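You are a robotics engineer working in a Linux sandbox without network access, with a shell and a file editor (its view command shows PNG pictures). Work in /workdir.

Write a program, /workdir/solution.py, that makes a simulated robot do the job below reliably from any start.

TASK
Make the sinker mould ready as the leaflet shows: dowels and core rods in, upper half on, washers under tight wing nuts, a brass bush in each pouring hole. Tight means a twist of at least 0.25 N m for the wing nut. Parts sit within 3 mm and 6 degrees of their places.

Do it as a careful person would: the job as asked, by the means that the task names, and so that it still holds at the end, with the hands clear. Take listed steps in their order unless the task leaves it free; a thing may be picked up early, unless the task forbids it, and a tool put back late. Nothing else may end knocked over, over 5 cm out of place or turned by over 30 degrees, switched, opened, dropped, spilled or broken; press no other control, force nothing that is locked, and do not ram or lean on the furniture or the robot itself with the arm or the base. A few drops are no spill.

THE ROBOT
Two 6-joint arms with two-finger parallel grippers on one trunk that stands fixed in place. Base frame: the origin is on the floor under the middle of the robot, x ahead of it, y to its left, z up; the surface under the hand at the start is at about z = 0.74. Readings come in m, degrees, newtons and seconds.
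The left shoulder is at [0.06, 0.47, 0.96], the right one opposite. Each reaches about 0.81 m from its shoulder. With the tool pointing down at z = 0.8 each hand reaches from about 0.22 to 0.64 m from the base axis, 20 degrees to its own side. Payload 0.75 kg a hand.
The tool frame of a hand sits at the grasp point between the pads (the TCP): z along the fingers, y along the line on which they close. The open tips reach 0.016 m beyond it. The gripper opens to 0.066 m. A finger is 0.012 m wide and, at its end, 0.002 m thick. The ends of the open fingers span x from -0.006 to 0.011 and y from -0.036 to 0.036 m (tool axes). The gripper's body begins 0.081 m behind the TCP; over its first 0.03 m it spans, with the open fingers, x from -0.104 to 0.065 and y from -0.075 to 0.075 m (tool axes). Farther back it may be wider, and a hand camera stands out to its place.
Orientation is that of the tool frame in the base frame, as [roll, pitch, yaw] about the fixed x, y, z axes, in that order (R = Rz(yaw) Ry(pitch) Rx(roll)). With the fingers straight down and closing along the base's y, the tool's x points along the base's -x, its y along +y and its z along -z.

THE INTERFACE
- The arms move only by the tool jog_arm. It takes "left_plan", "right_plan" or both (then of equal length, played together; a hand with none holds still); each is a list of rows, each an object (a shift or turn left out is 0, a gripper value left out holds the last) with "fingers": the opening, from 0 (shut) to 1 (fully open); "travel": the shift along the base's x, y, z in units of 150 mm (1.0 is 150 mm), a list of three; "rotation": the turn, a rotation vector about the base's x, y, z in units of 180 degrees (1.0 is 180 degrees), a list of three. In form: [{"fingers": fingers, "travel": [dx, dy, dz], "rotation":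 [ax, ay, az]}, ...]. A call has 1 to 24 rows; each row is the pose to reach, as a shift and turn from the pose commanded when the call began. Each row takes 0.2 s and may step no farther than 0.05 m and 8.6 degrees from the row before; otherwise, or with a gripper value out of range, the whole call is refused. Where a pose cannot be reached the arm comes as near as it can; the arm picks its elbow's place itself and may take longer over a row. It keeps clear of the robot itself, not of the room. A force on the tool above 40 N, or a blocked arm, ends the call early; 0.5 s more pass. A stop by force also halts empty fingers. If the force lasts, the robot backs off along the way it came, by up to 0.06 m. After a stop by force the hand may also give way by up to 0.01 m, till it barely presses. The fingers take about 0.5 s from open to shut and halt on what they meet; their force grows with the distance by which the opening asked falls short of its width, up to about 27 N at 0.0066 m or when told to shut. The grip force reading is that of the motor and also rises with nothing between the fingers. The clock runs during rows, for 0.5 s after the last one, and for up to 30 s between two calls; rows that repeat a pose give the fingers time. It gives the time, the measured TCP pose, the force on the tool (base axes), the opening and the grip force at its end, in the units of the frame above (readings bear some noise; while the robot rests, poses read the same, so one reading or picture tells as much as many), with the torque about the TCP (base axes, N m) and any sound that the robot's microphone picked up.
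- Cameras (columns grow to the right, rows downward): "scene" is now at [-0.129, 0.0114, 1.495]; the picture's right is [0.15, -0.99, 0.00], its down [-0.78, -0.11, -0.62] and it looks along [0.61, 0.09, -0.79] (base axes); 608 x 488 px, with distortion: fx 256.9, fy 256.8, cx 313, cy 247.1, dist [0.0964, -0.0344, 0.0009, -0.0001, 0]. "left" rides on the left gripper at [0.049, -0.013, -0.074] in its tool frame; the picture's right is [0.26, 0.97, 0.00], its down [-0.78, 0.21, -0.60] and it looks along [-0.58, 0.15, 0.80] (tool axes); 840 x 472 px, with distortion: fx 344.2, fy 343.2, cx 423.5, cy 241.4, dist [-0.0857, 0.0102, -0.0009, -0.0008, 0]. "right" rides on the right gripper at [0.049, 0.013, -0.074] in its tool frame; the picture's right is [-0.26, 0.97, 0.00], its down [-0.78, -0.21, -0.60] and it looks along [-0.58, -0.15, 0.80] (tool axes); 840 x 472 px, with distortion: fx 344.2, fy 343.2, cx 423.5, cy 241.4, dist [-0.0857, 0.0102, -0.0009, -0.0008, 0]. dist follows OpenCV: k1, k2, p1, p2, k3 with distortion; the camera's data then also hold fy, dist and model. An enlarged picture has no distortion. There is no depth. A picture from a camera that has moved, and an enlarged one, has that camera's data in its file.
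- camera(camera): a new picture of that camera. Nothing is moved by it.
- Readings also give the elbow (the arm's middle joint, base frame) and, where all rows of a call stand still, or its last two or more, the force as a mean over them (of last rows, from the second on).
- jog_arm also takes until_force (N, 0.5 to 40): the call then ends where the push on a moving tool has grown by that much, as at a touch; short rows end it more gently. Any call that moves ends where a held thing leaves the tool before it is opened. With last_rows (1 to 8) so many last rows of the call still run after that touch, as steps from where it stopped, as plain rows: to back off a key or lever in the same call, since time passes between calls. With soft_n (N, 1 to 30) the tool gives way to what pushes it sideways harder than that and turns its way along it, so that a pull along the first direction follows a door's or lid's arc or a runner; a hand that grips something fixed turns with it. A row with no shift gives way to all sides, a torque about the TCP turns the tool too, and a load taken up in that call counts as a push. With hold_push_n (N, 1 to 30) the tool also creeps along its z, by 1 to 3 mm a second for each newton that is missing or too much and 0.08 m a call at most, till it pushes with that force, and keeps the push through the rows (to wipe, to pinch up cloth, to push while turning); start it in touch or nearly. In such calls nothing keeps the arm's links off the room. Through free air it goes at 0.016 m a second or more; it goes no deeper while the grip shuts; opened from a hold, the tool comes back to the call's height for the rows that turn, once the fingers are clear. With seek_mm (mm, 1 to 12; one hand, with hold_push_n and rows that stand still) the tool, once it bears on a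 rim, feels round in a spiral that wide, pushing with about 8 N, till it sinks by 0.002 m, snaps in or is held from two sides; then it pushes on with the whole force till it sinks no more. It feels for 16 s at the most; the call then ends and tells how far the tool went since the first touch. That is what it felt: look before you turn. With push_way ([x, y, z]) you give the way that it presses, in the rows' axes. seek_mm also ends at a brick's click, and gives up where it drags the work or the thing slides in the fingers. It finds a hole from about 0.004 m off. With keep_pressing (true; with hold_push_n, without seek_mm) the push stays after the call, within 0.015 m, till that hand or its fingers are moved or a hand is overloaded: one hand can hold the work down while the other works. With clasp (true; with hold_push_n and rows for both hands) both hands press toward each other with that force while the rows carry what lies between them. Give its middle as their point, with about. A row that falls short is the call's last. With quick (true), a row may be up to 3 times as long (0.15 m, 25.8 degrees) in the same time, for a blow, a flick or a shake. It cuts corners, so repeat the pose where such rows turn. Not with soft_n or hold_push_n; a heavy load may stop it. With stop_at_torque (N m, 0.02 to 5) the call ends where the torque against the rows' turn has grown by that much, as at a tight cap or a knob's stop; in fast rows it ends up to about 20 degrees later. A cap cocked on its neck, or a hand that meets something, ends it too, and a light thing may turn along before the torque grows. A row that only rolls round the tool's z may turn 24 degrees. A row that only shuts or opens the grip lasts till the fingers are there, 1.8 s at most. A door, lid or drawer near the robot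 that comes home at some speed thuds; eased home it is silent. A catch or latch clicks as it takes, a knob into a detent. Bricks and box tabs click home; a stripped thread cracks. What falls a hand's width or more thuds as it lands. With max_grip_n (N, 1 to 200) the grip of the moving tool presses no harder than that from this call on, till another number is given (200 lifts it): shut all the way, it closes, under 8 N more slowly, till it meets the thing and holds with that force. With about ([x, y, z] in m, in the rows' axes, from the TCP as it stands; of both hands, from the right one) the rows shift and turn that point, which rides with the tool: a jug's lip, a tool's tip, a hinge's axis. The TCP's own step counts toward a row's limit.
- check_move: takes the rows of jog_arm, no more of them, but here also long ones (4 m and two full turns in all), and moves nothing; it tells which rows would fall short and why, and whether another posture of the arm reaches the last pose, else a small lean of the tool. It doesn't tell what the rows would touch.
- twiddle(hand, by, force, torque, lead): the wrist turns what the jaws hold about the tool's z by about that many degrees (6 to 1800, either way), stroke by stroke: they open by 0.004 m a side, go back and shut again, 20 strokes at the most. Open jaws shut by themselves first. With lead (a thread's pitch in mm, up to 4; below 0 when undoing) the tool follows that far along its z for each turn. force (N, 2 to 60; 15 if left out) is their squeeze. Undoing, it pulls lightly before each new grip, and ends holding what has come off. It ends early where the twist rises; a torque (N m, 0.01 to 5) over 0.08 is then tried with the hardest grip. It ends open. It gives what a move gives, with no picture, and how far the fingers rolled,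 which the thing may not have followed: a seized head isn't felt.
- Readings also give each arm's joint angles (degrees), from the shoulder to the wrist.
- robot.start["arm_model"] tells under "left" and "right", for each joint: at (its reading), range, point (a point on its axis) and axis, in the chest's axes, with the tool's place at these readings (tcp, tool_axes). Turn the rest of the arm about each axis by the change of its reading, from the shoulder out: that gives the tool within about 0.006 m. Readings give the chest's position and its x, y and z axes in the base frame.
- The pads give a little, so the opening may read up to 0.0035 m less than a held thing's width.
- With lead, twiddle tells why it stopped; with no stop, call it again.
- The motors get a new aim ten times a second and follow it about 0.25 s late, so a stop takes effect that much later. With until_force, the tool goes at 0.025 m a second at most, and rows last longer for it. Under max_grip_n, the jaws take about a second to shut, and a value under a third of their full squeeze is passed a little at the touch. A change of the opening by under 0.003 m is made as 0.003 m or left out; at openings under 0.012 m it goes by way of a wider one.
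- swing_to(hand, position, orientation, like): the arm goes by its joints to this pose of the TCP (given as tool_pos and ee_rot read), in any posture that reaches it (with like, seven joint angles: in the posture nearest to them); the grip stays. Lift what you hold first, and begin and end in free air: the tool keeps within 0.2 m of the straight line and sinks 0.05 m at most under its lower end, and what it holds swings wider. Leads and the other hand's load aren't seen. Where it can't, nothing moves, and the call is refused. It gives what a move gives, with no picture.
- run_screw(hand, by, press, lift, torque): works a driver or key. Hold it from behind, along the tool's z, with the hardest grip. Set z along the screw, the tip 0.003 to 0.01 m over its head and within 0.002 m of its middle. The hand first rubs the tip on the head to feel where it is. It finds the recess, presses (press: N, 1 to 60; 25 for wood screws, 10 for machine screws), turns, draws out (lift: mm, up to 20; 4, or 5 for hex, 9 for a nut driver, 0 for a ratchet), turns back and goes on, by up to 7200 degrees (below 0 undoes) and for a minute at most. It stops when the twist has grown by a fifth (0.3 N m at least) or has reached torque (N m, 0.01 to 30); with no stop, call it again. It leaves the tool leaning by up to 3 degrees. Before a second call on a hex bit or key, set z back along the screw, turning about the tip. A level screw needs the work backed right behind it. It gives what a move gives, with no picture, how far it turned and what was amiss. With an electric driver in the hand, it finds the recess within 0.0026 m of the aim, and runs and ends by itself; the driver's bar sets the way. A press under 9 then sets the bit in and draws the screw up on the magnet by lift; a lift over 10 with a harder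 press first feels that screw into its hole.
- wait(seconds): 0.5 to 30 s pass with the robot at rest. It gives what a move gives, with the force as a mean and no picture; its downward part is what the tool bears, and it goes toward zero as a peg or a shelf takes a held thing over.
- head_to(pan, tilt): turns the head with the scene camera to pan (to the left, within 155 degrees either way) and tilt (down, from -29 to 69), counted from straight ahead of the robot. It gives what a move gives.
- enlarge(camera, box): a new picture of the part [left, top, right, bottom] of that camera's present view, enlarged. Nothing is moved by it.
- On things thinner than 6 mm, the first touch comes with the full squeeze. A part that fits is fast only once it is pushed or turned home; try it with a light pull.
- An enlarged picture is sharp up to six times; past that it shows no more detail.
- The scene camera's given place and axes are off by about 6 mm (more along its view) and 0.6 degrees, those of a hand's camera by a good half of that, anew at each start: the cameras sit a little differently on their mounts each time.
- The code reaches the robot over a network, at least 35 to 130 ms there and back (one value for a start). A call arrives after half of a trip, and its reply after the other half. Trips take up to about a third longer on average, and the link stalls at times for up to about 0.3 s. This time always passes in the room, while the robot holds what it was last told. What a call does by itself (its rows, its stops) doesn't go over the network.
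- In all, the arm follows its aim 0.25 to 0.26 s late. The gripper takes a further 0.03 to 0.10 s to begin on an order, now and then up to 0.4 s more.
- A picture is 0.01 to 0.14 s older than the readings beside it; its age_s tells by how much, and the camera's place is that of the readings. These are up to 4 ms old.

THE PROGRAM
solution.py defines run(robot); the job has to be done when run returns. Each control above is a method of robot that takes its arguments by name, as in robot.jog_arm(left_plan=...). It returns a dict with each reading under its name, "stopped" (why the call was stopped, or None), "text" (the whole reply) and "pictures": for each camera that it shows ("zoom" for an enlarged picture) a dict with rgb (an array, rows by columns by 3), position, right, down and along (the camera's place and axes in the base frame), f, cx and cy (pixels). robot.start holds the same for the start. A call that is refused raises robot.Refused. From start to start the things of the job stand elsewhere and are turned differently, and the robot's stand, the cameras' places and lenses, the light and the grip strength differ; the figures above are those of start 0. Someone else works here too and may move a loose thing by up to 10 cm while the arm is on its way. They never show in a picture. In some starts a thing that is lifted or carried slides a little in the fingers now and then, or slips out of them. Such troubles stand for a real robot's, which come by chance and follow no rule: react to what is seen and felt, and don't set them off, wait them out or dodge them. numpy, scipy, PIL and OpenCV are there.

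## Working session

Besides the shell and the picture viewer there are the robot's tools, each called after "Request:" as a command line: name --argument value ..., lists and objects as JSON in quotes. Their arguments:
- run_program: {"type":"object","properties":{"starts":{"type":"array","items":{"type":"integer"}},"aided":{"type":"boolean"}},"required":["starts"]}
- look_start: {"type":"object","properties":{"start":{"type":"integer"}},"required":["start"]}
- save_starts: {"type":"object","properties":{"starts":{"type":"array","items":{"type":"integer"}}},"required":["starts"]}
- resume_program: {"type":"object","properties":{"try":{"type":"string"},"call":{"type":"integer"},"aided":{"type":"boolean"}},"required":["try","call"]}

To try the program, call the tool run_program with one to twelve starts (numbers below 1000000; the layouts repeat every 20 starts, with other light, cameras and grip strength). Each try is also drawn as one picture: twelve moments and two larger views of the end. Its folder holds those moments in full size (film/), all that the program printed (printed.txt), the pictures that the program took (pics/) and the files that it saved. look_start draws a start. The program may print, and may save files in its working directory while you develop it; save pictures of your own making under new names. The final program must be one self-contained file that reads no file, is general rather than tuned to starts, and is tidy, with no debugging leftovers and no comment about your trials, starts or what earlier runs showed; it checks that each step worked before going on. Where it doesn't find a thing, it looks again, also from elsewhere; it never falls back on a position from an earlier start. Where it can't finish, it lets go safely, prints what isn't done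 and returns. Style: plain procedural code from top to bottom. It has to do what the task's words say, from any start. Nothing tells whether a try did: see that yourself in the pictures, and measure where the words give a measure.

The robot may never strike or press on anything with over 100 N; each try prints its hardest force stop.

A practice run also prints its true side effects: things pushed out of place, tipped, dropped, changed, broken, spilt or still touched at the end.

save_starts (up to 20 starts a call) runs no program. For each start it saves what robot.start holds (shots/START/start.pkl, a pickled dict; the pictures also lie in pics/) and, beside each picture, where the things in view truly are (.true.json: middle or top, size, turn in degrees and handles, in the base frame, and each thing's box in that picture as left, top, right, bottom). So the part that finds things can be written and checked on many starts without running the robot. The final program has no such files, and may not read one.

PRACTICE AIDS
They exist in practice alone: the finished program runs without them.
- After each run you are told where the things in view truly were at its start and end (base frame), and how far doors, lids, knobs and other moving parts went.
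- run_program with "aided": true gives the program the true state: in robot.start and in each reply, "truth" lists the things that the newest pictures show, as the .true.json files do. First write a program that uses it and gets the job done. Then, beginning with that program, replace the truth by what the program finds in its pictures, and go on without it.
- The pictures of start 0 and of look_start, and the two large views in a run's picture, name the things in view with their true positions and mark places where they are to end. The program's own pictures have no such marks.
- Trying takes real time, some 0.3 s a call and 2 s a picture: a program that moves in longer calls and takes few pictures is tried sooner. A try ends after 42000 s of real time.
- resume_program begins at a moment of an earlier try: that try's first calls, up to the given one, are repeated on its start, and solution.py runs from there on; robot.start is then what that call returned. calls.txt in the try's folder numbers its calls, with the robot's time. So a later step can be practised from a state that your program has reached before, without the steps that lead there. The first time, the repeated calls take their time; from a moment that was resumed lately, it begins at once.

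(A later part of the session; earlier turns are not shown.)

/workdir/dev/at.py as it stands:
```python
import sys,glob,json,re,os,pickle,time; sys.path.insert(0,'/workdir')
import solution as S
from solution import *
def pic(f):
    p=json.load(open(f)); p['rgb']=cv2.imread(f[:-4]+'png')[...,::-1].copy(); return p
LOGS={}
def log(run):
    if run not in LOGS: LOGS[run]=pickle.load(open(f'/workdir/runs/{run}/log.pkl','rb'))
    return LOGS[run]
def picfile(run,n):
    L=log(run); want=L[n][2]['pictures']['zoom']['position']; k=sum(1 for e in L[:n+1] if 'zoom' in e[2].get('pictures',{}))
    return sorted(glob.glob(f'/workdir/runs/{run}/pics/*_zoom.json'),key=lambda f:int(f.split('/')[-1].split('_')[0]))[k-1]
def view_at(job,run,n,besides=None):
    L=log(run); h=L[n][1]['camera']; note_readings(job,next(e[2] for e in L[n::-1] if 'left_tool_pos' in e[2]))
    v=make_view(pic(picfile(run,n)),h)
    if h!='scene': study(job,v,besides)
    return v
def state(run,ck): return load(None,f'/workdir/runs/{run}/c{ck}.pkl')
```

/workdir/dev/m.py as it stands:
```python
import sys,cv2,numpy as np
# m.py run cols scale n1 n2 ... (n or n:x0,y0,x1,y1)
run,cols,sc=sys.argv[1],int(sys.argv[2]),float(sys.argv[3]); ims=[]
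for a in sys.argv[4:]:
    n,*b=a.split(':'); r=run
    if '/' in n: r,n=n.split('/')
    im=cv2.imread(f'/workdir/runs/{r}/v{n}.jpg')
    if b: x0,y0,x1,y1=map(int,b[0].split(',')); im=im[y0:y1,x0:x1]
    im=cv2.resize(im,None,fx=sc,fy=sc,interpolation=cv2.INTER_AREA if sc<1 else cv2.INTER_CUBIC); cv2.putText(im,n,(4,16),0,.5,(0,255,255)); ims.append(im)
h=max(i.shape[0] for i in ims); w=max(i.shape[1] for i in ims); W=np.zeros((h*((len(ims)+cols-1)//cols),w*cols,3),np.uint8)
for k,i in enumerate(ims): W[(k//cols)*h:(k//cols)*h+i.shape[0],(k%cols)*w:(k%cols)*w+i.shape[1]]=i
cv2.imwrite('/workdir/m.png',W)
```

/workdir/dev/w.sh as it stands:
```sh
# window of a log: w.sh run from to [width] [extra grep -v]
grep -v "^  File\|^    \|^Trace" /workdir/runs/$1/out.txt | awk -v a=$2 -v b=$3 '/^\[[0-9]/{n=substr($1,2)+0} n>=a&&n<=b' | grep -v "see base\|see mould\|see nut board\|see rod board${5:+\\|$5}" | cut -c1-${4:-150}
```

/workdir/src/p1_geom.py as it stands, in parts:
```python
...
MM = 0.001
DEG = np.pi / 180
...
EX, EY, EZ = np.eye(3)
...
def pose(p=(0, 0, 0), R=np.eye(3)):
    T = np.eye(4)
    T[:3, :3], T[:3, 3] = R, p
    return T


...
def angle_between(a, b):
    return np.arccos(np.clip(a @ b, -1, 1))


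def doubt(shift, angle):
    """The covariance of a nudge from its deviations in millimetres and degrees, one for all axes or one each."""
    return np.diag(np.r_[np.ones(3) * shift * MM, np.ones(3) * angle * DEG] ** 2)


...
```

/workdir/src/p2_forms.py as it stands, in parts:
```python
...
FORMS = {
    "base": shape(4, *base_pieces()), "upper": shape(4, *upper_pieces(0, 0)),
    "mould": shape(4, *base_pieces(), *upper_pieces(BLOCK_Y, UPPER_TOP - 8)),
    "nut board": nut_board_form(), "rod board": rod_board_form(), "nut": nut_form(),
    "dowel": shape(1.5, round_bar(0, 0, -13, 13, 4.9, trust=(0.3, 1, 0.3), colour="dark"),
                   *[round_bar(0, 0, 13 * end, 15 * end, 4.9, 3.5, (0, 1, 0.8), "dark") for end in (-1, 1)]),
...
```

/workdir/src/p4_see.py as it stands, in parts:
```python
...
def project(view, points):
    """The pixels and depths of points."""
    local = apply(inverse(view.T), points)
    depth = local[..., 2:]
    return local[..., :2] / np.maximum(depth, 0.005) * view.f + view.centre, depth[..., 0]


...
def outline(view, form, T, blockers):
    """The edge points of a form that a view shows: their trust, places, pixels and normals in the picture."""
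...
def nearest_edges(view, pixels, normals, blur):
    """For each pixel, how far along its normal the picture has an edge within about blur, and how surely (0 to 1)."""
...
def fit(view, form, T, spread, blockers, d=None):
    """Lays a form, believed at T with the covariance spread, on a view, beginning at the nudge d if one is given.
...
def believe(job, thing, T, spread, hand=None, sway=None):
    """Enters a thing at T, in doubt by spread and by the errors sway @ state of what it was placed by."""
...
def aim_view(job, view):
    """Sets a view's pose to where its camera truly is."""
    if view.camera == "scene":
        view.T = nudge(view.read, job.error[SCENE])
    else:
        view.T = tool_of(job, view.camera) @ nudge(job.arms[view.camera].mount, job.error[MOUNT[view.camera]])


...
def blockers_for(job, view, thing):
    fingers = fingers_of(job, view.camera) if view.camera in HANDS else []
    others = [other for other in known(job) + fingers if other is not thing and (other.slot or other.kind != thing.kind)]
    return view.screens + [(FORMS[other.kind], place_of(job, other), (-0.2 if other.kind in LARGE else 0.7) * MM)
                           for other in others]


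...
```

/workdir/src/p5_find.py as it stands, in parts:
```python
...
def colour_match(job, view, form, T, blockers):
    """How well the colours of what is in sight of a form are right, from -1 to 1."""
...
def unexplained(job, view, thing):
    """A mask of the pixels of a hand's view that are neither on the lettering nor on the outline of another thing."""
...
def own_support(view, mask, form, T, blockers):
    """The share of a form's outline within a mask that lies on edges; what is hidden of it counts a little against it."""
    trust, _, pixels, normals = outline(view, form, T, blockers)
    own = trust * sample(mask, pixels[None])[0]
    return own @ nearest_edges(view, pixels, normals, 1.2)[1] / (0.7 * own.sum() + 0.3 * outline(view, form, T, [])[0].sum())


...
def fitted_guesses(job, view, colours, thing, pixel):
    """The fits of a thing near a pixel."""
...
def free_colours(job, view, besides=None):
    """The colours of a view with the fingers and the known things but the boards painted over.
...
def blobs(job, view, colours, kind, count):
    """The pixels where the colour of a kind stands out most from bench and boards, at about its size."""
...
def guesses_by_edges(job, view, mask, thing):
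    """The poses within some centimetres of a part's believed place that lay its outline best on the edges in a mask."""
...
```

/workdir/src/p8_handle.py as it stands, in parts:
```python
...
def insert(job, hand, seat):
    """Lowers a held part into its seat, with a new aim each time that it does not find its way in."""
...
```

```bash
cd /workdir && bash dev/w.sh 047_start260 30 260 170 | head -90; ls runs/047_start260 | tr '\n' ' ' | cut -c1-1500
```

```text
[39] CALIBRATED [('base', 'err[7.7, 1.8, 0.0] tilt 0/0'), ('upper', 'err[7.6, 1.8, 0.5] tilt 0/0')] [-0.4 -0.1 -0.3  1.5 -0.6 -1.3] [-0.5 -0.  -0.2  1.6 -2.7  1.7]
[43] discover right [('dowel#4', [418.4, -264.4, 759.7])]
[43] !inspect dowel#4 False [328.0, -316.4, 754.5] [90.4, 52.0, 5.3] err[-36.6, 43.6, -7.3] tilt 89/0
[45] inspect nut#14 True [294.4, -253.8, 747.2] [-1.5, 1.2, 2.7] tilt 85
[47] inspect washer#12 True [387.4, -245.6, 754.8] [-4.8, 2.3, 7.0] err[7.6, 1.8, 0.8] tilt 4/0
[51] discover right ['dowel#4']
[51] !inspect dowel#4 False [418.4, -264.5, 759.7] None 
[53] discover right ['dowel#4']
[53] inspect dowel#3 True [462.4, -306.3, 767.0] [0.4, -0.7, 0.7] err[7.8, 1.0, 0.7] tilt 4/0
[55]   see upper  0.84 w167 [0.1, 0.1, 0.1, 0.1, 0.0, 0.0] err[7.7, 1.7, 0.6] tilt 0/0
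[55] discover right [('dowel#4', [601.3, -390.8, 743.8])]
[55] inspect upper#10 True [512.5, -273.4, 760.5] [0.2, 0.1, 0.1] err[7.7, 1.7, 0.6] tilt 0/0
[60] discover right ['dowel#4']
[60] !inspect dowel#4 False [601.3, -390.8, 743.8] None 
[62] discover right [('dowel#4', [589.2, -402.9, 747.5])]
[62] inspect nut#13 True [381.6, -376.3, 759.6] [-1.1, 0.8, 1.6] tilt 93
[64] inspect washer#11 True [387.6, -185.3, 754.2] [-5.0, 2.0, 7.5] err[7.5, 1.7, 0.7] tilt 3/0
[68] discover right ['dowel#4']
[68] !inspect dowel#4 False [589.2, -403.0, 747.5] None 
[72] discover left [('dowel#4', [500.0, 366.0, 756.1])]
[72] inspect rod#7 True [402.4, 225.2, 757.5] [-0.5, -0.7, 1.3] err[7.9, 1.5, 0.8] tilt 90/0
[74] inspect rod#9 True [402.8, 271.1, 757.5] [-0.9, -0.8, 1.5] err[7.9, 1.3, 1.1] tilt 90/0
[76] inspect rod#6 True [403.1, 317.3, 757.2] [-1.0, -0.9, 1.6] err[8.1, 1.4, 0.9] tilt 90/0
[78] inspect rod#8 True [403.4, 363.4, 757.0] [-1.1, -0.9, 1.6] err[8.3, 1.5, 0.6] tilt 90/0
[80] inspect bush#19 True [391.2, 418.0, 763.3] [-0.7, -0.4, 0.7] err[8.5, 1.6, 0.9] tilt 0/0
[82] inspect bush#15 True [363.0, 473.8, 751.0] [0.1, 0.3, -0.2] err[8.0, 2.2, -0.2] tilt 88/90
[84] inspect bush#16 True [312.3, 348.7, 750.4] [-0.4, -0.3, 0.6] err[7.9, 1.4, -0.1] tilt 89/90
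[86] inspect bush#18 True [327.2, 296.2, 749.9] [-1.0, -0.6, 1.8] err[8.2, 1.6, 0.6] tilt 1/0
[90] discover left ['dowel#4']
[90] !inspect dowel#4 False [499.9, 366.0, 756.2] None 
[92] discover left ['dowel#4']
[92] inspect bush#17 True [515.6, 317.8, 763.5] [-2.4, -1.4, 2.8] err[8.1, 1.4, 1.3] tilt 1/0
[94] discover left ['dowel#4']
[94] inspect rod#5 True [500.8, 480.6, 744.6] [-1.5, -1.1, 1.5] err[8.3, 1.5, 0.1] tilt 91/90
[94] DRAG left 1 10 tool z [ 0.17  0.   -0.98] to [387.07  36.82  61.83]
[100]   jaws 0.0 -> 51.9 N 33.3
[111]   jaws 66.0 -> 65.9 N 0.0
[113]   base at [394.4, 40.8] 61.8
[113] DRAG left 1 14 tool z [-0.  0. -1.] to [305.5   37.11  90.18]
[118]   jaws 0.0 -> 51.9 N 32.9
[132]   jaws 66.0 -> 66.0 N 0.0
[134]   base at [308.0, 40.3] 92.6
[146]   see upper  0.81 w314 [0.0, -0.1, -0.0, -0.2, 0.2, -0.1] err[3.9, -0.7, 0.5] tilt 0/0
[146] discover scene [('dowel#4', [417.0, -288.2, 757.9])]
[146] SURVEY doubts [] rss 290
[150] discover right ['dowel#4']
[150] !inspect dowel#4 False [417.0, -288.2, 757.9] None 
[150] PICK dowel#3 [459.1, -308.8, 767.7] up [0.02, -0.05, 1.0] right grip 36 cost 0.2/0.1
[152]   see dowel  0.74 w59 [-0.0, 0.4, -0.2, 2.5, 0.8, -0.7] err[4.1, -0.4, 0.5] tilt 1/0
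[154]   see dowel  0.77 w59 [-0.1, 0.1, -0.1, 0.9, 0.3, -0.2] err[4.0, -0.3, 0.4] tilt 1/0
[155]   jaws 19.7 -> 19.4 N 0.0
[160]   jaws 0.0 -> 8.3 N 33.6
[162]   see dowel held 0.75 w37 [-0.5, 0.1, -0.4, 0.1, 0.7, 0.0] err[3.6, -0.2, 1.0] tilt 1/1
[162] INSERT [-89.0, 33.0, 32.0]
[164]   see dowel held 0.78 w38 [0.1, 0.1, -0.2, 0.0, 0.0, -0.0] err[3.8, -0.4, 1.6] tilt 0/0
[169]   see dowel held 0.77 w34 [0.1, 0.0, -0.1, 0.1, 0.1, -0.0] err[4.3, 0.4, 0.9] tilt 0/0
[169]   misfit [[0.1, 0.2, 18.1]] F [3.6 6.4 0. ]
[170]   misfit [[0.4, 0.3, 14.9]] F [ 3.6  7.  -0.6]
[171]   misfit [[0.8, -0.1, 12.6]] F [3.  6.5 1. ]
[172]   misfit [[0.9, -0.0, 10.5]] F [2.9 4.8 1.5]
[173]   misfit [[0.7, 0.0, 5.5]] F [3.  6.5 1.4]
[174]   misfit [[0.1, 0.1, 1.5]] F [ -6.8 -12.2   4.1]
[175]   misfit [[0.4, 0.4, 1.3]] F [2.3 5.4 9. ]
[175]   misfit [[0.4, 0.4, 1.3]] F [2.3 5.4 9. ]
[175]   misfit [[0.4, 0.4, 1.3]] F [2.3 5.4 9. ]
[175]   misfit [[0.4, 0.4, 1.3]] F [2.3 5.4 9. ]
[175]   misfit [[0.4, 0.4, 1.3]] F [2.3 5.4 9. ]
[176]   jaws 19.7 -> 19.8 N 0.1
[178]   see dowel  0.72 w42 [-0.1, -0.0, 1.1, -0.1, -0.6, -0.0] err[5.1, 0.3, 1.1] tilt 1/0
[178] SEATED dowel#3 [0.0, 0.1, 1.1] 0.6
[182]   see dowel  0.64 w33 [1.7, 0.4, -4.4, -1.5, 2.6, -0.0] err[-1.4, 178.5, -4.4] tilt 3/0
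[182] !UNSEATED dowel#4 [0.3, -1.7, -4.4] 3.0
[182] PICK dowel#4 [272.6, 128.5, 767.6] up [-0.02, 0.05, 1.0] left grip 38 cost 0.3/0.2
[184]   see dowel  NOT SEEN [0.0, 0.0, 0.0, 0.0, 0.0, 0.0] err[-1.4, 178.5, -4.4] tilt 3/0
!! the dowel is not where it was
[184] CLEAR
[198]   see upper  0.81 w311 [-0.0, -0.0, -0.0, -0.1, 0.1, -0.1] err[4.1, -0.6, 0.4] tilt 0/0
[198] SURVEY doubts [] rss 290
[202] discover left ['dowel#4']
[202] !inspect dowel#4 False [269.1, 127.3, 764.5] None 
[204]   see dowel  0.62 w38 [-0.5, 0.9, -0.8, -1.9, -0.0, -0.0] err[-3.5, 178.9, -0.8] tilt 2/0
[204] SEATED dowel#4 [0.9, 0.5, -0.8] 1.9
[204] PICK rod#9 [399.2, 268.8, 759.0] up [-0.01, 1.0, 0.01] left grip 19 cost 0.6/0.1
[206]   see rod  0.82 w97 [0.3, -0.4, -0.2, 1.0, 0.5, 0.1] err[5.5, -0.5, 0.9] tilt 90/0
[208]   see rod  0.73 w114 [0.3, 0.2, -0.4, 0.8, -0.1, 0.0] err[5.8, -0.3, 0.4] tilt 90/0
[209]   jaws 22.8 -> 22.6 N 0.0
[214]   jaws 0.0 -> 12.0 N 33.4
[216]   see rod held 0.80 w78 [0.9, -0.1, 0.4, -0.7, 0.1, -0.0] err[6.4, -0.4, -0.2] tilt 90/0
[216] INSERT [-34.0, 4.5, 32.0]
[219]   see rod held 0.80 w79 [0.1, 0.1, 0.3, -0.1, 1.4, -0.3] err[4.8, 0.3, -0.9] tilt 92/1
c1.pkl c1002.pkl c1085.pkl c1123.pkl c113.pkl c1160.pkl c1190.pkl c1225.pkl c1249.pkl c1285.pkl c134.pkl c150.pkl c182.pkl c184.pkl c187.pkl c204.pkl c233.pkl c267.pkl c305.pkl c337.pkl c378.pkl c381.pkl c482.pkl c486.pkl c489.pkl c569.pkl c571.pkl c575.pkl c598.pkl c600.pkl c603.pkl c658.pkl c705.pkl c749.pkl c774.pkl c803.pkl c828.pkl c866.pkl c94.pkl c944.pkl c970.pkl calls.txt film film.png log.pkl out.txt pics printed.txt scene150.jpg scene204.jpg scene482.jpg scene569.jpg scene598.jpg scene658.jpg scene94.jpg solution.py v1003.jpg v1006.jpg v1014.jpg v1021.jpg v1028.jpg v1035.jpg v1043.jpg v1050.jpg v1057.jpg v1064.jpg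 v1071.jpg v1085.jpg v1087.jpg v1089.jpg v1098.jpg v1100.jpg v1105.jpg v1123.jpg v1125.jpg v1127.jpg v113.jpg v1135.jpg v1137.jpg v1142.jpg v115.jpg v1160.jpg v1162.jpg v1164.jpg v1172.jpg v1174.jpg v1179.jpg v1190.jpg v1193.jpg v1195.jpg v1203.jpg v1206.jpg v1211.jpg v1222.jpg v1225.jpg v1227.jpg v1229.jpg v1237.jpg v1240.jpg v1249.jpg v1253.jpg v1255.jpg v1264.jpg v1267.jpg v1272.jpg v1283.jpg v1285.jpg v134.jpg v146.jpg v148.jpg v150.jpg v152.jpg v154.jpg v162.jpg v164.jpg v169.jpg v178.jpg v18.jpg v182.jpg v184.jpg v198.jpg v200.jpg v202.jpg v204.jpg v206.jpg v208.jpg v216.jpg v219.jpg v224.jpg v233.jpg v236.jpg v238.jpg v247.jpg v250.jpg v255.jpg v267.jpg v270.jpg v272.jpg v280.jpg v283.jpg v288.jpg v305.jpg v308.jpg v310.jpg v318.jpg v321.jpg v326.jpg v337.jpg v340.jpg v342.jpg v350.jpg v353.jpg v358.jpg v372.jpg v374.jpg v376.jpg v378.jpg v392.jpg v
```

```bash
cd /workdir && python3 dev/m.py 047_start260 2 0.9 41 43 465 182; grep -n "dowel" runs/047_start260/out.txt | sed -n '28,70p' | cut -c1-170; cat dev/aid.py | head -60
```

```text
81:[178] SEATED dowel#3 [0.0, 0.1, 1.1] 0.6
82:[182]   see dowel  0.64 w33 [1.7, 0.4, -4.4, -1.5, 2.6, -0.0] err[-1.4, 178.5, -4.4] tilt 3/0
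83:[182] !UNSEATED dowel#4 [0.3, -1.7, -4.4] 3.0
84:[182] PICK dowel#4 [272.6, 128.5, 767.6] up [-0.02, 0.05, 1.0] left grip 38 cost 0.3/0.2
85:[184]   see dowel  NOT SEEN [0.0, 0.0, 0.0, 0.0, 0.0, 0.0] err[-1.4, 178.5, -4.4] tilt 3/0
86:!! the dowel is not where it was
93:[202] discover left ['dowel#4']
94:[202] !inspect dowel#4 False [269.1, 127.3, 764.5] None 
95:[204]   see dowel  0.62 w38 [-0.5, 0.9, -0.8, -1.9, -0.0, -0.0] err[-3.5, 178.9, -0.8] tilt 2/0
96:[204] SEATED dowel#4 [0.9, 0.5, -0.8] 1.9
206:[374]   see dowel  0.68 w44 [0.5, 0.1, 2.6, -2.1, -3.2, 0.0] err[5.8, 0.5, 2.7] tilt 4/0
207:[374] SEATED dowel#3 [0.1, -0.5, 2.6] 3.8
208:[374]   see dowel  NOT SEEN [0.0, 0.0, 0.0, 0.0, 0.0, 0.0] err[-3.2, 178.2, -0.0] tilt 0/0
209:[376]   see dowel  NOT SEEN [0.0, 0.0, 0.0, 0.0, 0.0, 0.0] err[-3.1, 178.1, -0.0] tilt 0/0
210:[378]   see dowel  NOT SEEN [0.0, 0.0, 0.0, 0.0, 0.0, 0.0] err[-3.1, 178.0, -0.0] tilt 0/0
211:!! a dowel has left its seat
218:[396] discover left [('dowel#4', [327.1, 252.4, 759.2])]
219:[396] !inspect dowel#4 False [268.1, 126.9, 769.3] [59.0, 125.5, -10.1] err[53.1, 302.4, -12.8] tilt 22/0
220:[400] discover left ['dowel#4']
221:[400] !inspect dowel#4 False [327.1, 252.4, 759.2] None 
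222:[402]   see dowel  NOT SEEN [0.0, 0.0, 0.0, 0.0, 0.0, 0.0] err[-3.0, 178.0, -0.0] tilt 0/0
223:[407] discover right [('dowel#4', [433.4, -145.5, 744.1])]
224:[407] !inspect dowel#4 False [343.0, -57.8, 759.7] [90.4, -87.7, -15.6] err[159.4, -95.5, -27.9] tilt 94/0
225:[411] discover right ['dowel#4']
226:[411] !inspect dowel#4 False [433.4, -145.5, 744.1] None 
227:[415] discover right [('dowel#4', [408.9, -145.4, 745.2])]
228:[415] !inspect dowel#4 False [288.0, -60.4, 782.0] [120.9, -85.0, -36.8] err[134.9, -95.4, -26.8] tilt 86/0
229:[419] discover right ['dowel#4']
230:[419] !inspect dowel#4 False [408.9, -145.4, 745.2] None 
231:[424] discover left ['dowel#4']
232:[424] !inspect dowel#4 False [339.9, 7.2, 775.0] None 
233:[428] discover left [('dowel#4', [381.2, -145.1, 747.4])]
234:[428] !inspect dowel#4 False [284.9, 4.6, 782.0] [96.2, -149.6, -34.6] err[107.2, -95.1, -24.6] tilt 91/0
235:[433] discover right ['dowel#4']
236:[433] !inspect dowel#4 False [381.2, -145.1, 747.4] None 
237:[439] discover left [('dowel#4', [351.9, -143.5, 747.4])]
238:[439] !inspect dowel#4 False [336.6, 77.1, 775.0] [15.3, -220.6, -27.6] err[77.9, -93.5, -24.6] tilt 90/0
239:[445] discover right ['dowel#4']
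240:[445] !inspect dowel#4 False [351.9, -143.5, 747.4] None 
241:[450] discover left ['dowel#4']
242:[450] !inspect dowel#4 False [281.6, 74.5, 782.0] None 
243:[454] discover left ['dowel#4']
244:[454] !inspect dowel#4 False [333.5, 142.0, 759.7] None 

# ---- practice helpers
np.set_printoptions(precision=2,suppress=True,linewidth=200)
import pickle,time,os
U6=np.repeat([1e3,1/DEG],3)
NAMES={'sinker mould base':'base','core rod':'rod','brass sprue bush':'bush','upper mould half':'upper','steel dowel':'dowel','thick washer':'washer','wing nut':'nut'}
def ori(p,yaw=0,tilt=0): return pose(p)@spin(2,yaw*DEG)@spin(1,tilt*DEG)@DOWN
class _P(pickle.Pickler):
    def persistent_id(s,o): return 'R' if o is Record else None
class _U(pickle.Unpickler):
    def persistent_load(s,i): return Record
def _n(job): return getattr(job.robot,'_n',0)
def save(job,name):
    r,v=job.robot,getattr(job,'scene',None); job.robot=None
    if v is not None:
        if not hasattr(v,'file'): v.file=f'scene{getattr(r,"_n",0)}.jpg'; cv2.imwrite(v.file,v.smooth.astype(np.uint8),[1,97]); v.dir=os.getcwd()
        job.scene=Record(**{k:x for k,x in vars(v).items() if k not in('smooth','level','edges','colours')})
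    _P(open(name+'.pkl','wb')).dump(job); job.robot,job.scene=r,v
def load(robot,f):
    job=_load(robot,f)
    for t in job.things: vars(t).setdefault("misses",0)
    return job
def _load(robot,f):
    job=_U(open(f,'rb')).load(); job.robot=robot; v=getattr(job,'scene',None)
    if v is not None:
        import glob
        g=[x for x in [os.path.dirname(f)+'/'+v.file]+sorted(glob.glob('/workdir/runs/*_'+os.path.dirname(f).split('_')[-1]+'/'+v.file))[::-1] if os.path.exists(x)]
        v.smooth=cv2.imread(g[0]).astype(np.float32); v.level=cv2.GaussianBlur(v.smooth,(0,0),5); v.edges=v.colours=None; v.screens=[]
    return job
def overlay(job,view,name):
    aim_view(job,view); im=cv2.LUT(view.smooth.astype(np.uint8),(255*(np.arange(256)/255)**.7).astype(np.uint8))
    for th in known(job)+(fingers_of(job,view.camera) if view.camera!='scene' else []):
        for u,v in outline(view,FORMS[th.kind],place_of(job,th),blockers_for(job,view,th))[2]: cv2.circle(im,(int(u*16),int(v*16)),8,(255,0,255),-1,cv2.LINE_AA,4)
    cv2.imwrite(name+'.jpg',im[...,::-1])
```

View /workdir/m.png

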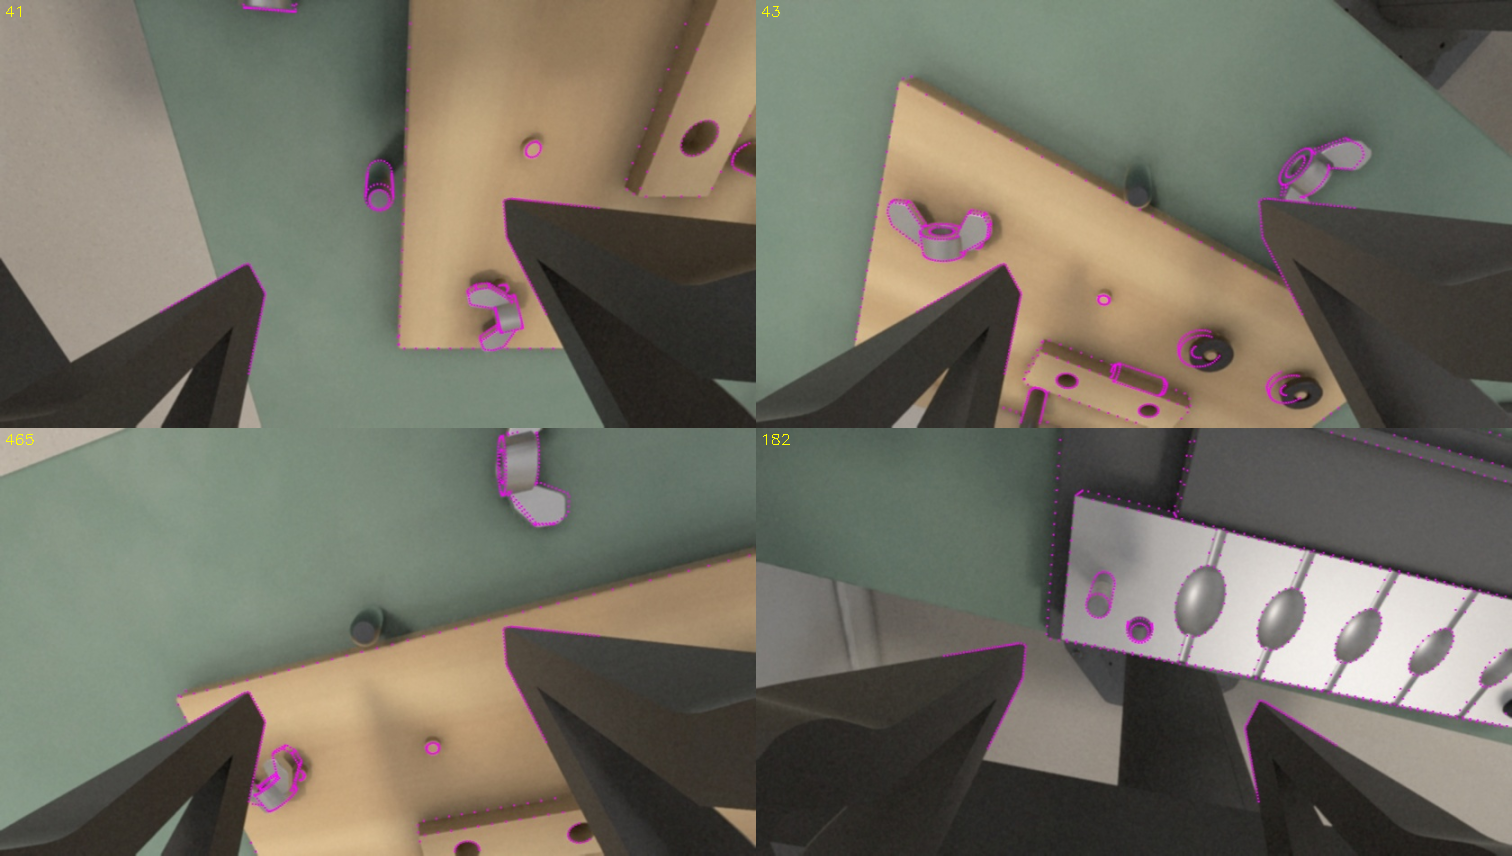

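```bash
cd /workdir && cat > dev/q1.py <<'EOF'
import sys; sys.path.insert(0,'/workdir/dev')
from at import *
job=state('047_start260',94)
th=[t for t in job.things if t.kind=='dowel'][1]
for n in (41,43):
    th.T=None
    v=view_at(job,'047_start260',n)
    believe(job,th,pose([0.328,-0.3164,0.7545]),doubt(5,5)); th.surveyed=False
    aim_view(job,v)
    colours,place=free_colours(job,v,th),th.T[:3,3]
    pixels=[project(v,place)[0]]+blobs(job,v,colours,'dowel',2)
    print(n,pixels)
    pal=np.array([(0,160,0),(200,160,100),(0,80,0),(180,180,180),(0,0,0),(255,120,0),(255,255,0),(255,0,255),(0,0,255)],np.uint8)
    cv2.imwrite(f'/tmp/c{n}.png',pal[colours][...,::-1])
    for px in pixels:
        for f in fitted_guesses(job,v,colours,th,px)[:4]:
            print('  ',np.round(f.T[:3,3]*1e3,1),round(angle_between(f.T[:3,2],EZ)/DEG),'sup %.2f match %.2f ground %.2f worth %.2f'%(f.support,f.match,f.ground,f.worth))
cv2.imwrite('/workdir/m.png',np.hstack([cv2.imread('/tmp/c41.png'),cv2.imread('/tmp/c43.png')]))
EOF
python3 dev/q1.py; sed -n 1,40p src/p2_forms.py | cut -c1-200
```

```text
41 [array([421.82, 202.83]), array([429., 189.]), array([441.,  99.])]
   [ 330.6 -314.7  746.9] 96 sup 0.43 match 0.62 ground 0.96 worth 1.11
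   [ 330.6 -314.7  746.9] 84 sup 0.43 match 0.62 ground 0.96 worth 1.11
   [ 332.9 -311.8  752.7] 5 sup 0.47 match 0.74 ground 0.69 worth 1.02
   [ 330.9 -315.7  745.3] 97 sup 0.50 match 0.59 ground 0.96 worth 1.17
   [ 330.9 -315.7  745.3] 83 sup 0.50 match 0.59 ground 0.96 worth 1.17
   [ 332.9 -311.6  752.9] 5 sup 0.48 match 0.74 ground 0.69 worth 1.01
   [ 333.2 -307.2  749.9] 91 sup 0.32 match 0.54 ground 0.78 worth 0.96
   [ 333.2 -307.2  749.9] 89 sup 0.32 match 0.54 ground 0.78 worth 0.96
43 [array([423.3 , 203.89]), array([426., 210.]), array([366., 396.])]
   [ 326.9 -314.3  757.2] 11 sup 0.49 match 0.60 ground 0.90 worth 1.02
   [ 338.2 -306.9  744.1] 79 sup 0.35 match 0.17 ground 0.84 worth 0.81
   [ 338.2 -306.9  744.1] 101 sup 0.35 match 0.17 ground 0.84 worth 0.81
   [ 330.  -312.5  751.4] 11 sup 0.44 match 0.74 ground 0.83 worth 1.00
   [ 338.4 -306.6  744. ] 80 sup 0.36 match 0.16 ground 0.85 worth 0.82
   [ 338.4 -306.6  744. ] 100 sup 0.36 match 0.16 ground 0.85 worth 0.82
   [ 421.9 -285.1  757.4] 87 sup 0.47 match 0.45 ground 0.92 worth 1.09
   [ 421.9 -285.1  757.4] 93 sup 0.47 match 0.45 ground 0.92 worth 1.09

# The mould base has its origin under the middle of its plate, x along the row of cavities and the ledge at -y.
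BLOCK_Y, PLATE_TOP, BLOCK_TOP, UPPER_TOP, STUD_TOP = 18, 9.7, 32, 48, 60
STUD_X, DOWEL_X, DOWEL_Y = (-106, 106), (-89, 89), 15
CAVITY_X = (-68, -34, 0, 34, 68)
BOARD_TOP = 12


def base_pieces():
    y, z = BLOCK_Y, BLOCK_TOP
    pieces = [box(-130, 130, -55, 55, 0, PLATE_TOP, (0.05, 0.3, 0.5), "dark"),
              box(-84, 84, -45, y - 26, PLATE_TOP, 25, (0.1, 0.3, 0.3), "dark"),
              box(-120, 120, y - 26, y + 26, PLATE_TOP, z, (0.3, 1, 1), "grey"),
              box(-84, 84, -45, -41.5, 25, 28, (0, 0.3, 0.3))]
    for i, x in enumerate(CAVITY_X):
        pieces.append(mark(oval(x, y, z, 6.5 + 0.74 * i, 9.7 + 1.1 * i), trust=0.7))
        pieces += [mark([(x + s, y + t * 16, z), (x + s, y + t * 25, z)], trust=0.5, closed=False)
                   for s in (-2.15, 2.15) for t in (-1, 1)]
    pieces += [round_bar(x, y, z, STUD_TOP - 0.5, 3.9, trust=(0.3, 0.7, 0.3)) for x in STUD_X]
    pieces += [mark(oval(x, y + DOWEL_Y, z, 5.1)) for x in DOWEL_X]
    pieces += [mark([(x, y - 26, 11), (x, y - 26, z - 1)], -EY, closed=False) for x in (-112, -100)]
    return pieces


def upper_pieces(y, z):
    """The upper half with its middle at y and z."""
    holes = [(x, y, 5.2) for x in CAVITY_X] + [(x, y, 4.7) for x in STUD_X] + [(x, y + DOWEL_Y, 5.3) for x in DOWEL_X]
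    return [box(-120, 120, y - 26, y + 26, z - 8, z + 8, (0.3, 1, 1)),
            box(-120, 120, y - 26, y + 26, z + 7, z + 8, (0, 0, 0), "grey"),
            box(-112, -100, y - 25.9, y - 17, z + 7, z + 8.05, (0, 0, 1), "red"),
            *[mark(oval(*middle, z + 8, r)) for *middle, r in holes]]


def nut_board_form():
    return shape(6, box(-130, 130, -110, 110, 0, BOARD_TOP, (0, 0.3, 1), "wood"),
                 box(-45, 45, -25, 1, BOARD_TOP, 22, (0.2, 0.5, 0.7)),
                 *[mark(oval(x, -12, 22, 5.6), trust=1.5) for x in (-25, 25)],
                 *[round_bar(x, -65, BOARD_TOP, 16.6, 2.6, trust=(0, 0.3, 0.3)) for x in (30, 90)],
                 *[round_bar(x, -65, BOARD_TOP, top, r, trust=(0, 0, 0)) for x in (-30, -90) for top, r in ((19, 7), (23, 2.6))])
```

View /workdir/m.png

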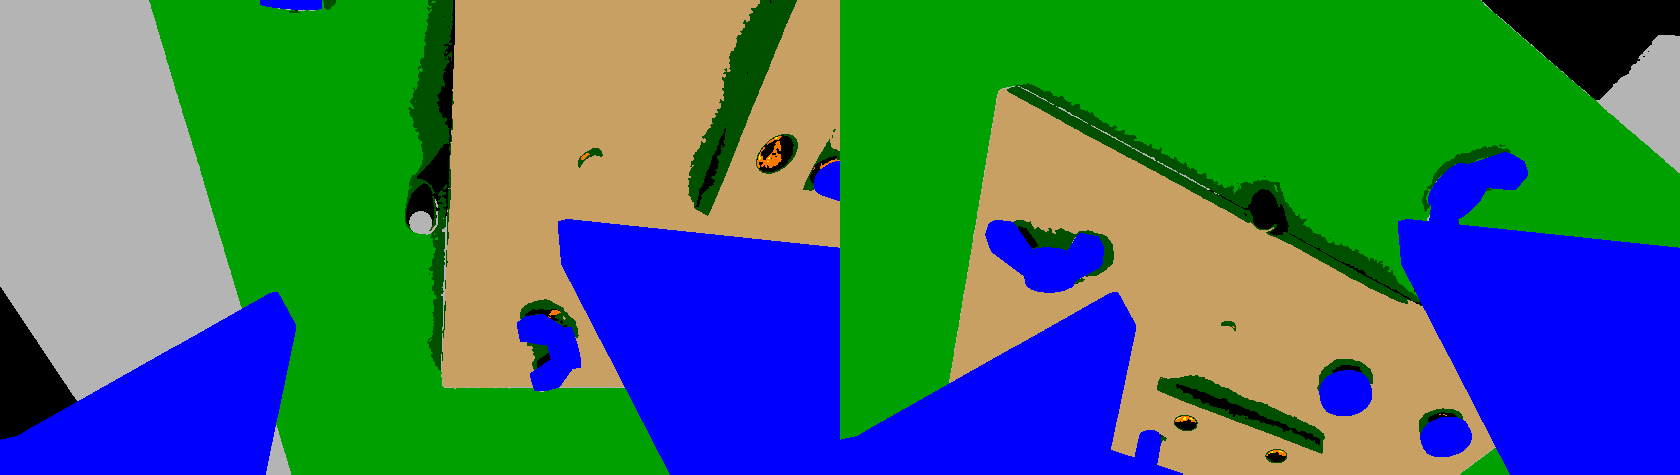

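```bash
cd /workdir && sed -n 40,100p src/p2_forms.py | cut -c1-200; cat > dev/q1.py <<'EOF'
import sys; sys.path.insert(0,'/workdir/dev')
from at import *
job=state('047_start260',94)
th=[t for t in job.things if t.kind=='dowel'][1]
ims=[]
for n in (41,43,465):
    if n==465: job=state('047_start260',381); th=[t for t in job.things if t.kind=='dowel'][1]
    th.T=None; th.seat=None
    v=view_at(job,'047_start260',n)
    believe(job,th,pose([0.328,-0.3164,0.7545]),doubt(5,5)); th.surveyed=False
    aim_view(job,v)
    colours,place=free_colours(job,v,th),th.T[:3,3]
    px=project(v,place)[0]
    c=px.astype(int); raw=pic(picfile('047_start260',n))['rgb'][c[1]-50:c[1]+50,c[0]-50:c[0]+50]
    raw=cv2.resize(cv2.LUT(raw,(255*(np.arange(256)/255)**.6).astype(np.uint8)),None,fx=4,fy=4,interpolation=cv2.INTER_CUBIC)
    fs=[f for f in fitted_guesses(job,v,colours,th,px) if abs(f.T[2,2])>0.9]
    im=raw.copy()
    for f in fs[:1]:
        tr,_,p,nn=outline(v,FORMS['dowel'],f.T,blockers_for(job,v,th)); s=nearest_edges(v,p,nn,1.2)[1]
        for (a,b),t,ss in zip((p-c+50.5)*4,tr,s): cv2.circle(im,(int(a),int(b)),2,(int(255*(1-ss)),int(255*ss),0),-1)
        print(n,np.round(f.T[:3,3]*1e3,1),f.support,f.match,v.grain)
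    ims.append(np.vstack([raw,im]))
cv2.imwrite('/workdir/m.png',np.hstack(ims)[...,::-1])
EOF
python3 dev/q1.py
```

```text
def rod_board_form():
    return shape(6, box(-130, 130, -110, 110, 0, BOARD_TOP, (0, 0.3, 1), "wood"),
                 box(-115, 115, 52, 78, BOARD_TOP, 22, (0.2, 0.5, 0.7)),
                 box(-115, 115, -15, -9, BOARD_TOP, 16.5, (0.1, 0.3, 0.3)),
                 *[mark(oval(46 * i, 65, 22, 5.6), trust=1.5) for i in range(-2, 3)])


def nut_form():
    wing = np.array([(7.5, 0, -8.5), (18.2, 0, -0.4), (19.1, 0, 5.3), (17.3, 0, 9.2), (11.7, 0, 9.5), (6.7, 0, 0.6)])
    return shape(1.3, round_bar(0, 0, -10, -0.6, 7.8, colour="grey"),
                 *[loft(wing * [s, 1, 1] - 1.8 * EY, wing * [s, 1, 1] + 1.8 * EY, colour="grey") for s in (-1, 1)],
                 mark(oval(0, 0, -10, 4.55), -EZ, 0.7), mark(oval(0, 0, -0.6, 4.55), EZ, 0.7))


def finger_form(side):
    """One finger in the tool's axes with the jaws shut; only its tip is true enough to be fitted."""
    mirror = np.array([1, side, 1])
    tip = np.array([(-1.75, 0, 16.7), (8.1, 0, 16.7), (8.1, 1.7, 16.7), (-1.75, 1.7, 16.7)]) * mirror
    waist = np.array([(-9.75, 2.2, -6.3), (12.85, 2.4, -6.3), (12.7, 11.7, -6.3), (-9.75, 11.7, -6.3)]) * mirror
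    root = 2 * waist - tip
    heel = np.array([(-27, 7, -60), (21, 7, -60), (21, 38, -60), (-27, 38, -60)]) * mirror
    knuckle = [oval(8, -48, y, 18, count=12)[:, [0, 2, 1]] * mirror for y in (6, 28)]
    return shape(0.9, loft(waist, tip, True, (0, 1, 1)),
                 *[loft(*ends, trust=(0, 0, 0)) for ends in ((root, waist), (heel, root), knuckle)])


# A small part has its origin in its middle and z along its axis: up when it is seated, for a rod toward its tip.
FORMS = {
    "base": shape(4, *base_pieces()), "upper": shape(4, *upper_pieces(0, 0)),
    "mould": shape(4, *base_pieces(), *upper_pieces(BLOCK_Y, UPPER_TOP - 8)),
    "nut board": nut_board_form(), "rod board": rod_board_form(), "nut": nut_form(),
    "dowel": shape(1.5, round_bar(0, 0, -13, 13, 4.9, trust=(0.3, 1, 0.3), colour="dark"),
                   *[round_bar(0, 0, 13 * end, 15 * end, 4.9, 3.5, (0, 1, 0.8), "dark") for end in (-1, 1)]),
    "washer": shape(1.5, round_bar(0, 0, -2, 2, 10.9, colour="dark"),
                    mark(oval(0, 0, 2, 4.5), EZ, 0.5), mark(oval(0, 0, -2, 4.5), -EZ, 0.5)),
    "rod": shape(2.5, dict(box(-6.5, 6.5, -6.5, 6.5, -44, -14, colour="orange"), rounding=1.15),
                 round_bar(0, 0, -14, 44, 2, trust=(0.3, 1, 0.7), colour="dark")),
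    "bush": shape(2, round_bar(0, 0, -3.4, 11.2, 10.8, colour="brass"),
                  round_bar(0, 0, -11, -3.4, 4.5, trust=(1, 1, 0.3), colour="brass"),
                  mark(oval(0, 0, 11.2, 9.35), EZ), mark(oval(0, 0, -11, 2.5), -EZ)),
    "lettering": shape(50, box(-34, 34, BLOCK_Y - 24, BLOCK_Y - 14.5, UPPER_TOP - 0.1, UPPER_TOP)),
    "finger -": finger_form(-1), "finger +": finger_form(1),
    "gripper": shape(50, box(-115, 66, -22, 22, -130, -72), box(-25, 30, -80, 80, -130, -70),
                     box(-45, 45, -45, 45, -260, -100)),
}
# The base is called the mould once the upper half is on it.
BOARDS = ("nut board", "rod board")
FITTINGS = ("base", *BOARDS, "mould")
LARGE = FITTINGS + ("upper",)
ROUND = ("bush", "dowel", "washer")
PARTS = dict(dowel=2, rod=5, upper=1, washer=2, nut=2, bush=5)

# Where the parts belong, in the axes of the base.
SEATS = {"dowel": [pose(MM * np.array([x, BLOCK_Y + DOWEL_Y, BLOCK_TOP])) for x in DOWEL_X],
         "rod": [pose(MM * np.array([x, 4.5, BLOCK_TOP])) @ spin(0, -np.pi / 2) for x in CAVITY_X],
         "upper": [pose(MM * np.array([0, BLOCK_Y, UPPER_TOP - 8]))],
         "washer": [pose(MM * np.array([x, BLOCK_Y, UPPER_TOP + 2])) for x in STUD_X],
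         "nut": [pose(MM * np.array([x, BLOCK_Y, UPPER_TOP + 14])) for x in STUD_X],
         "bush": [pose(MM * np.array([x, BLOCK_Y, UPPER_TOP + 3.4])) for x in CAVITY_X]}
41 [ 332.9 -311.8  752.7] 0.4739764788594247 0.7398357 0.020118019
43 [ 326.9 -314.3  757.2] 0.49018897134984163 0.5999275 0.020085461
```

View /workdir/m.png

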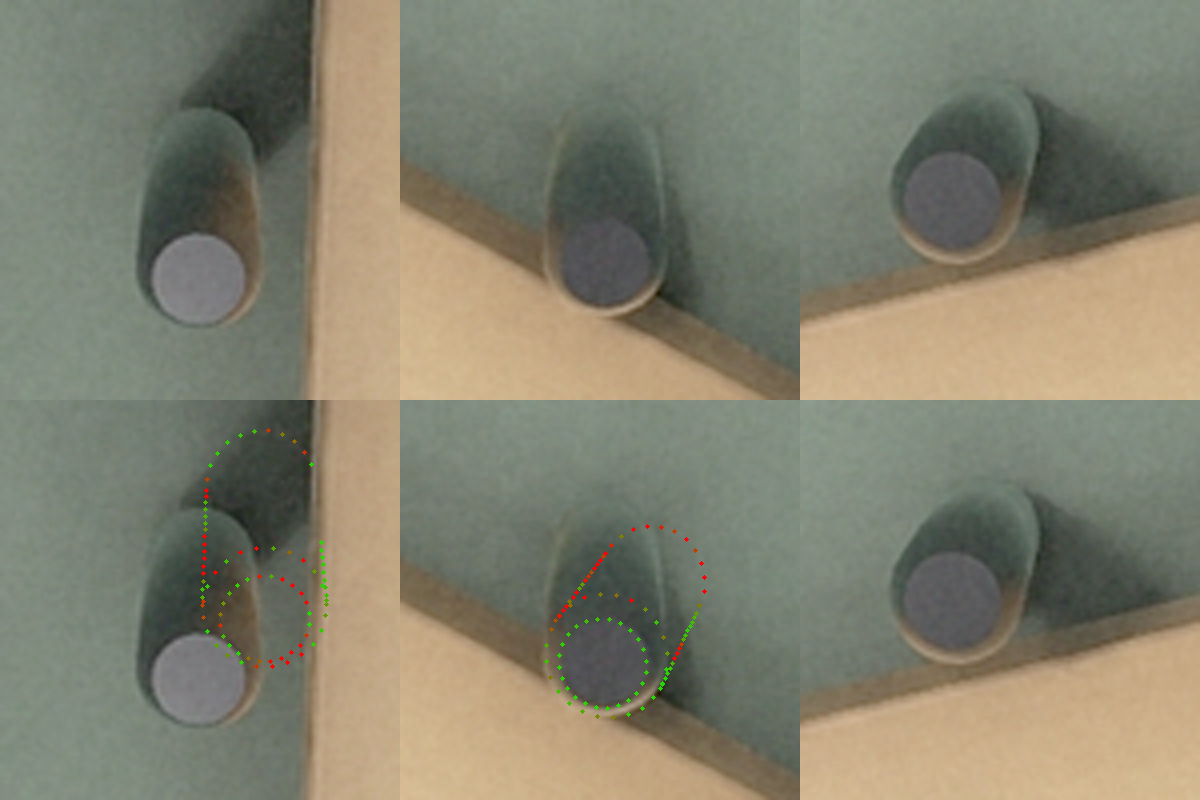

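```bash
cd /workdir && cat dev/bench.sh; ls dev/*.py | tr '\n' ' '; cat > dev/q1.py <<'EOF'
import sys; sys.path.insert(0,'/workdir/dev')
from at import *
R='047_start260'
for ck,n,p in ((94,41,(328,-316.4,754.5)),(94,43,(328,-316.4,754.5)),(381,465,(324,-318,754.5)),(94,49,(418.4,-264.5,759.7)),(94,51,(418.4,-264.5,759.7)),(94,58,(601.3,-390.8,743.8)),(94,60,(601.3,-390.8,743.8)),(94,88,(499.9, 366.0, 756.2)),(94,90,(499.9, 366.0, 756.2)),(150,148,(417.0, -288.2, 757.9)),(187,200,(269.1, 127.3, 764.5)),(187,202,(269.1, 127.3, 764.5))):
    job=state(R,ck); th=[t for t in job.things if t.kind=='dowel'][1]
    th.T=None; th.seat=None
    v=view_at(job,R,n)
    believe(job,th,pose(np.array(p)*MM),doubt(5,5)); th.surveyed=False
    aim_view(job,v); t=time.time()
    form, blockers, mask = FORMS[th.kind], blockers_for(job, v, th), unexplained(job, v, th)
    out=[]
    for T in guesses_by_edges(job, v, mask, th):
        f = fit(v, form, T, doubt(np.array([2, 2, 1.5]), np.array([4, 4, 8])), blockers)
        if f: out.append((own_support(v, mask, form, f.T, blockers),f.support,colour_match(job,v,form,f.T,blockers),np.round(f.T[:3,3]*1e3),round(angle_between(f.T[:3,2],EZ)/DEG)))
    out.sort(key=lambda o:-o[0])
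    print(n,'t %.1f'%(time.time()-t),[('%.2f %.2f %.2f'%o[:3],o[3].tolist(),o[4]) for o in out[:2]])
EOF
python3 dev/q1.py
```

```text
cd /workdir; (python3 dev/bench.py $1 0 > /tmp/a.txt 2>&1 & python3 dev/bench.py $1 1 > /tmp/b.txt 2>&1; wait); cat /tmp/a.txt /tmp/b.txt | sort > /tmp/$1.txt
dev/aid.py dev/an1.py dev/an2.py dev/an3.py dev/an4.py dev/an5.py dev/an6.py dev/at.py dev/ba.py dev/ba2.py dev/bench.py dev/bench_make.py dev/cal.py dev/cal2.py dev/cd.py dev/cl.py dev/col.py dev/col2.py dev/crops.py dev/dbg.py dev/dims.py dev/dp.py dev/dr.py dev/e0.py dev/e1.py dev/e10.py dev/e11.py dev/e12.py dev/e13.py dev/e2.py dev/e3.py dev/e4.py dev/e5.py dev/e6.py dev/e7.py dev/e8.py dev/e9.py dev/ed.py dev/exp1.py dev/exp2.py dev/exp3.py dev/exp4.py dev/exp5.py dev/fing.py dev/ft.py dev/grip.py dev/ins.py dev/jl.py dev/kerr.py dev/kfit.py dev/kin.py dev/lab.py dev/logwrap.py dev/lt.py dev/m.py dev/mem.py dev/mnt.py dev/mock.py dev/mv.py dev/ns.py dev/nutfit.py dev/nutfit2.py dev/nuts.py dev/p_geom.py dev/q1.py dev/raw.py dev/rb.py dev/rd.py dev/replay.py dev/res.py dev/rows.py dev/rp.py dev/rs.py dev/s.py dev/sag.py dev/sag2.py dev/seated.py dev/sl.py dev/st.py dev/stuck.py dev/su.py dev/sup.py dev/sz.py dev/t1.py dev/t2.py dev/t3.py dev/t4.py dev/t5.py dev/t6.py dev/t7.py dev/t8.py dev/tb.py dev/tc.py dev/tg.py dev/tip.py dev/tip2.py dev/tk.py dev/tp.py dev/trace.py dev/tri.py dev/undef.py dev/util.py dev/zb.py 41 t 2.7 [('0.80 0.80 0.56', [328.0, -317.0, 755.0], 0), ('0.44 0.49 0.52', [332.0, -315.0, 746.0], 91)]
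43 t 2.1 [('0.52 0.54 0.77', [328.0, -314.0, 755.0], 4), ('0.49 0.65 -0.16', [341.0, -317.0, 745.0], 90)]
465 t 3.2 [('0.79 0.80 0.71', [324.0, -318.0, 756.0], 1), ('0.52 0.61 -0.00', [335.0, -315.0, 745.0], 89)]
49 t 2.5 [('0.23 0.30 -0.86', [455.0, -295.0, 758.0], 90), ('0.23 0.30 -0.86', [455.0, -295.0, 758.0], 90)]
51 t 3.2 [('0.21 0.25 -0.78', [457.0, -293.0, 757.0], 91), ('0.21 0.25 -0.78', [457.0, -293.0, 757.0], 89)]
58 t 2.7 [('0.61 0.61 -0.14', [632.0, -407.0, 745.0], 94), ('0.61 0.61 -0.14', [632.0, -407.0, 745.0], 86)]
60 t 3.3 [('0.58 0.55 -0.54', [624.0, -412.0, 755.0], 5), ('0.50 0.50 -0.05', [636.0, -396.0, 756.0], 4)]
88 t 1.3 [('0.08 0.52 -0.42', [506.0, 362.0, 766.0], 3), ('0.07 0.47 -0.41', [506.0, 364.0, 767.0], 4)]
90 t 2.0 [('0.09 0.61 -0.46', [516.0, 359.0, 767.0], 4), ('0.07 0.48 -0.88', [511.0, 385.0, 757.0], 92)]
148 t 2.1 [('0.41 0.48 -0.82', [379.0, -305.0, 767.0], 3), ('0.17 0.24 -0.81', [449.0, -300.0, 758.0], 91)]
200 t 2.8 [('0.37 0.40 0.36', [257.0, 131.0, 755.0], 87), ('0.37 0.39 0.37', [257.0, 127.0, 755.0], 92)]
202 t 3.0 [('0.34 0.36 0.31', [259.0, 90.0, 754.0], 89), ('0.34 0.36 0.31', [259.0, 90.0, 754.0], 91)]
```

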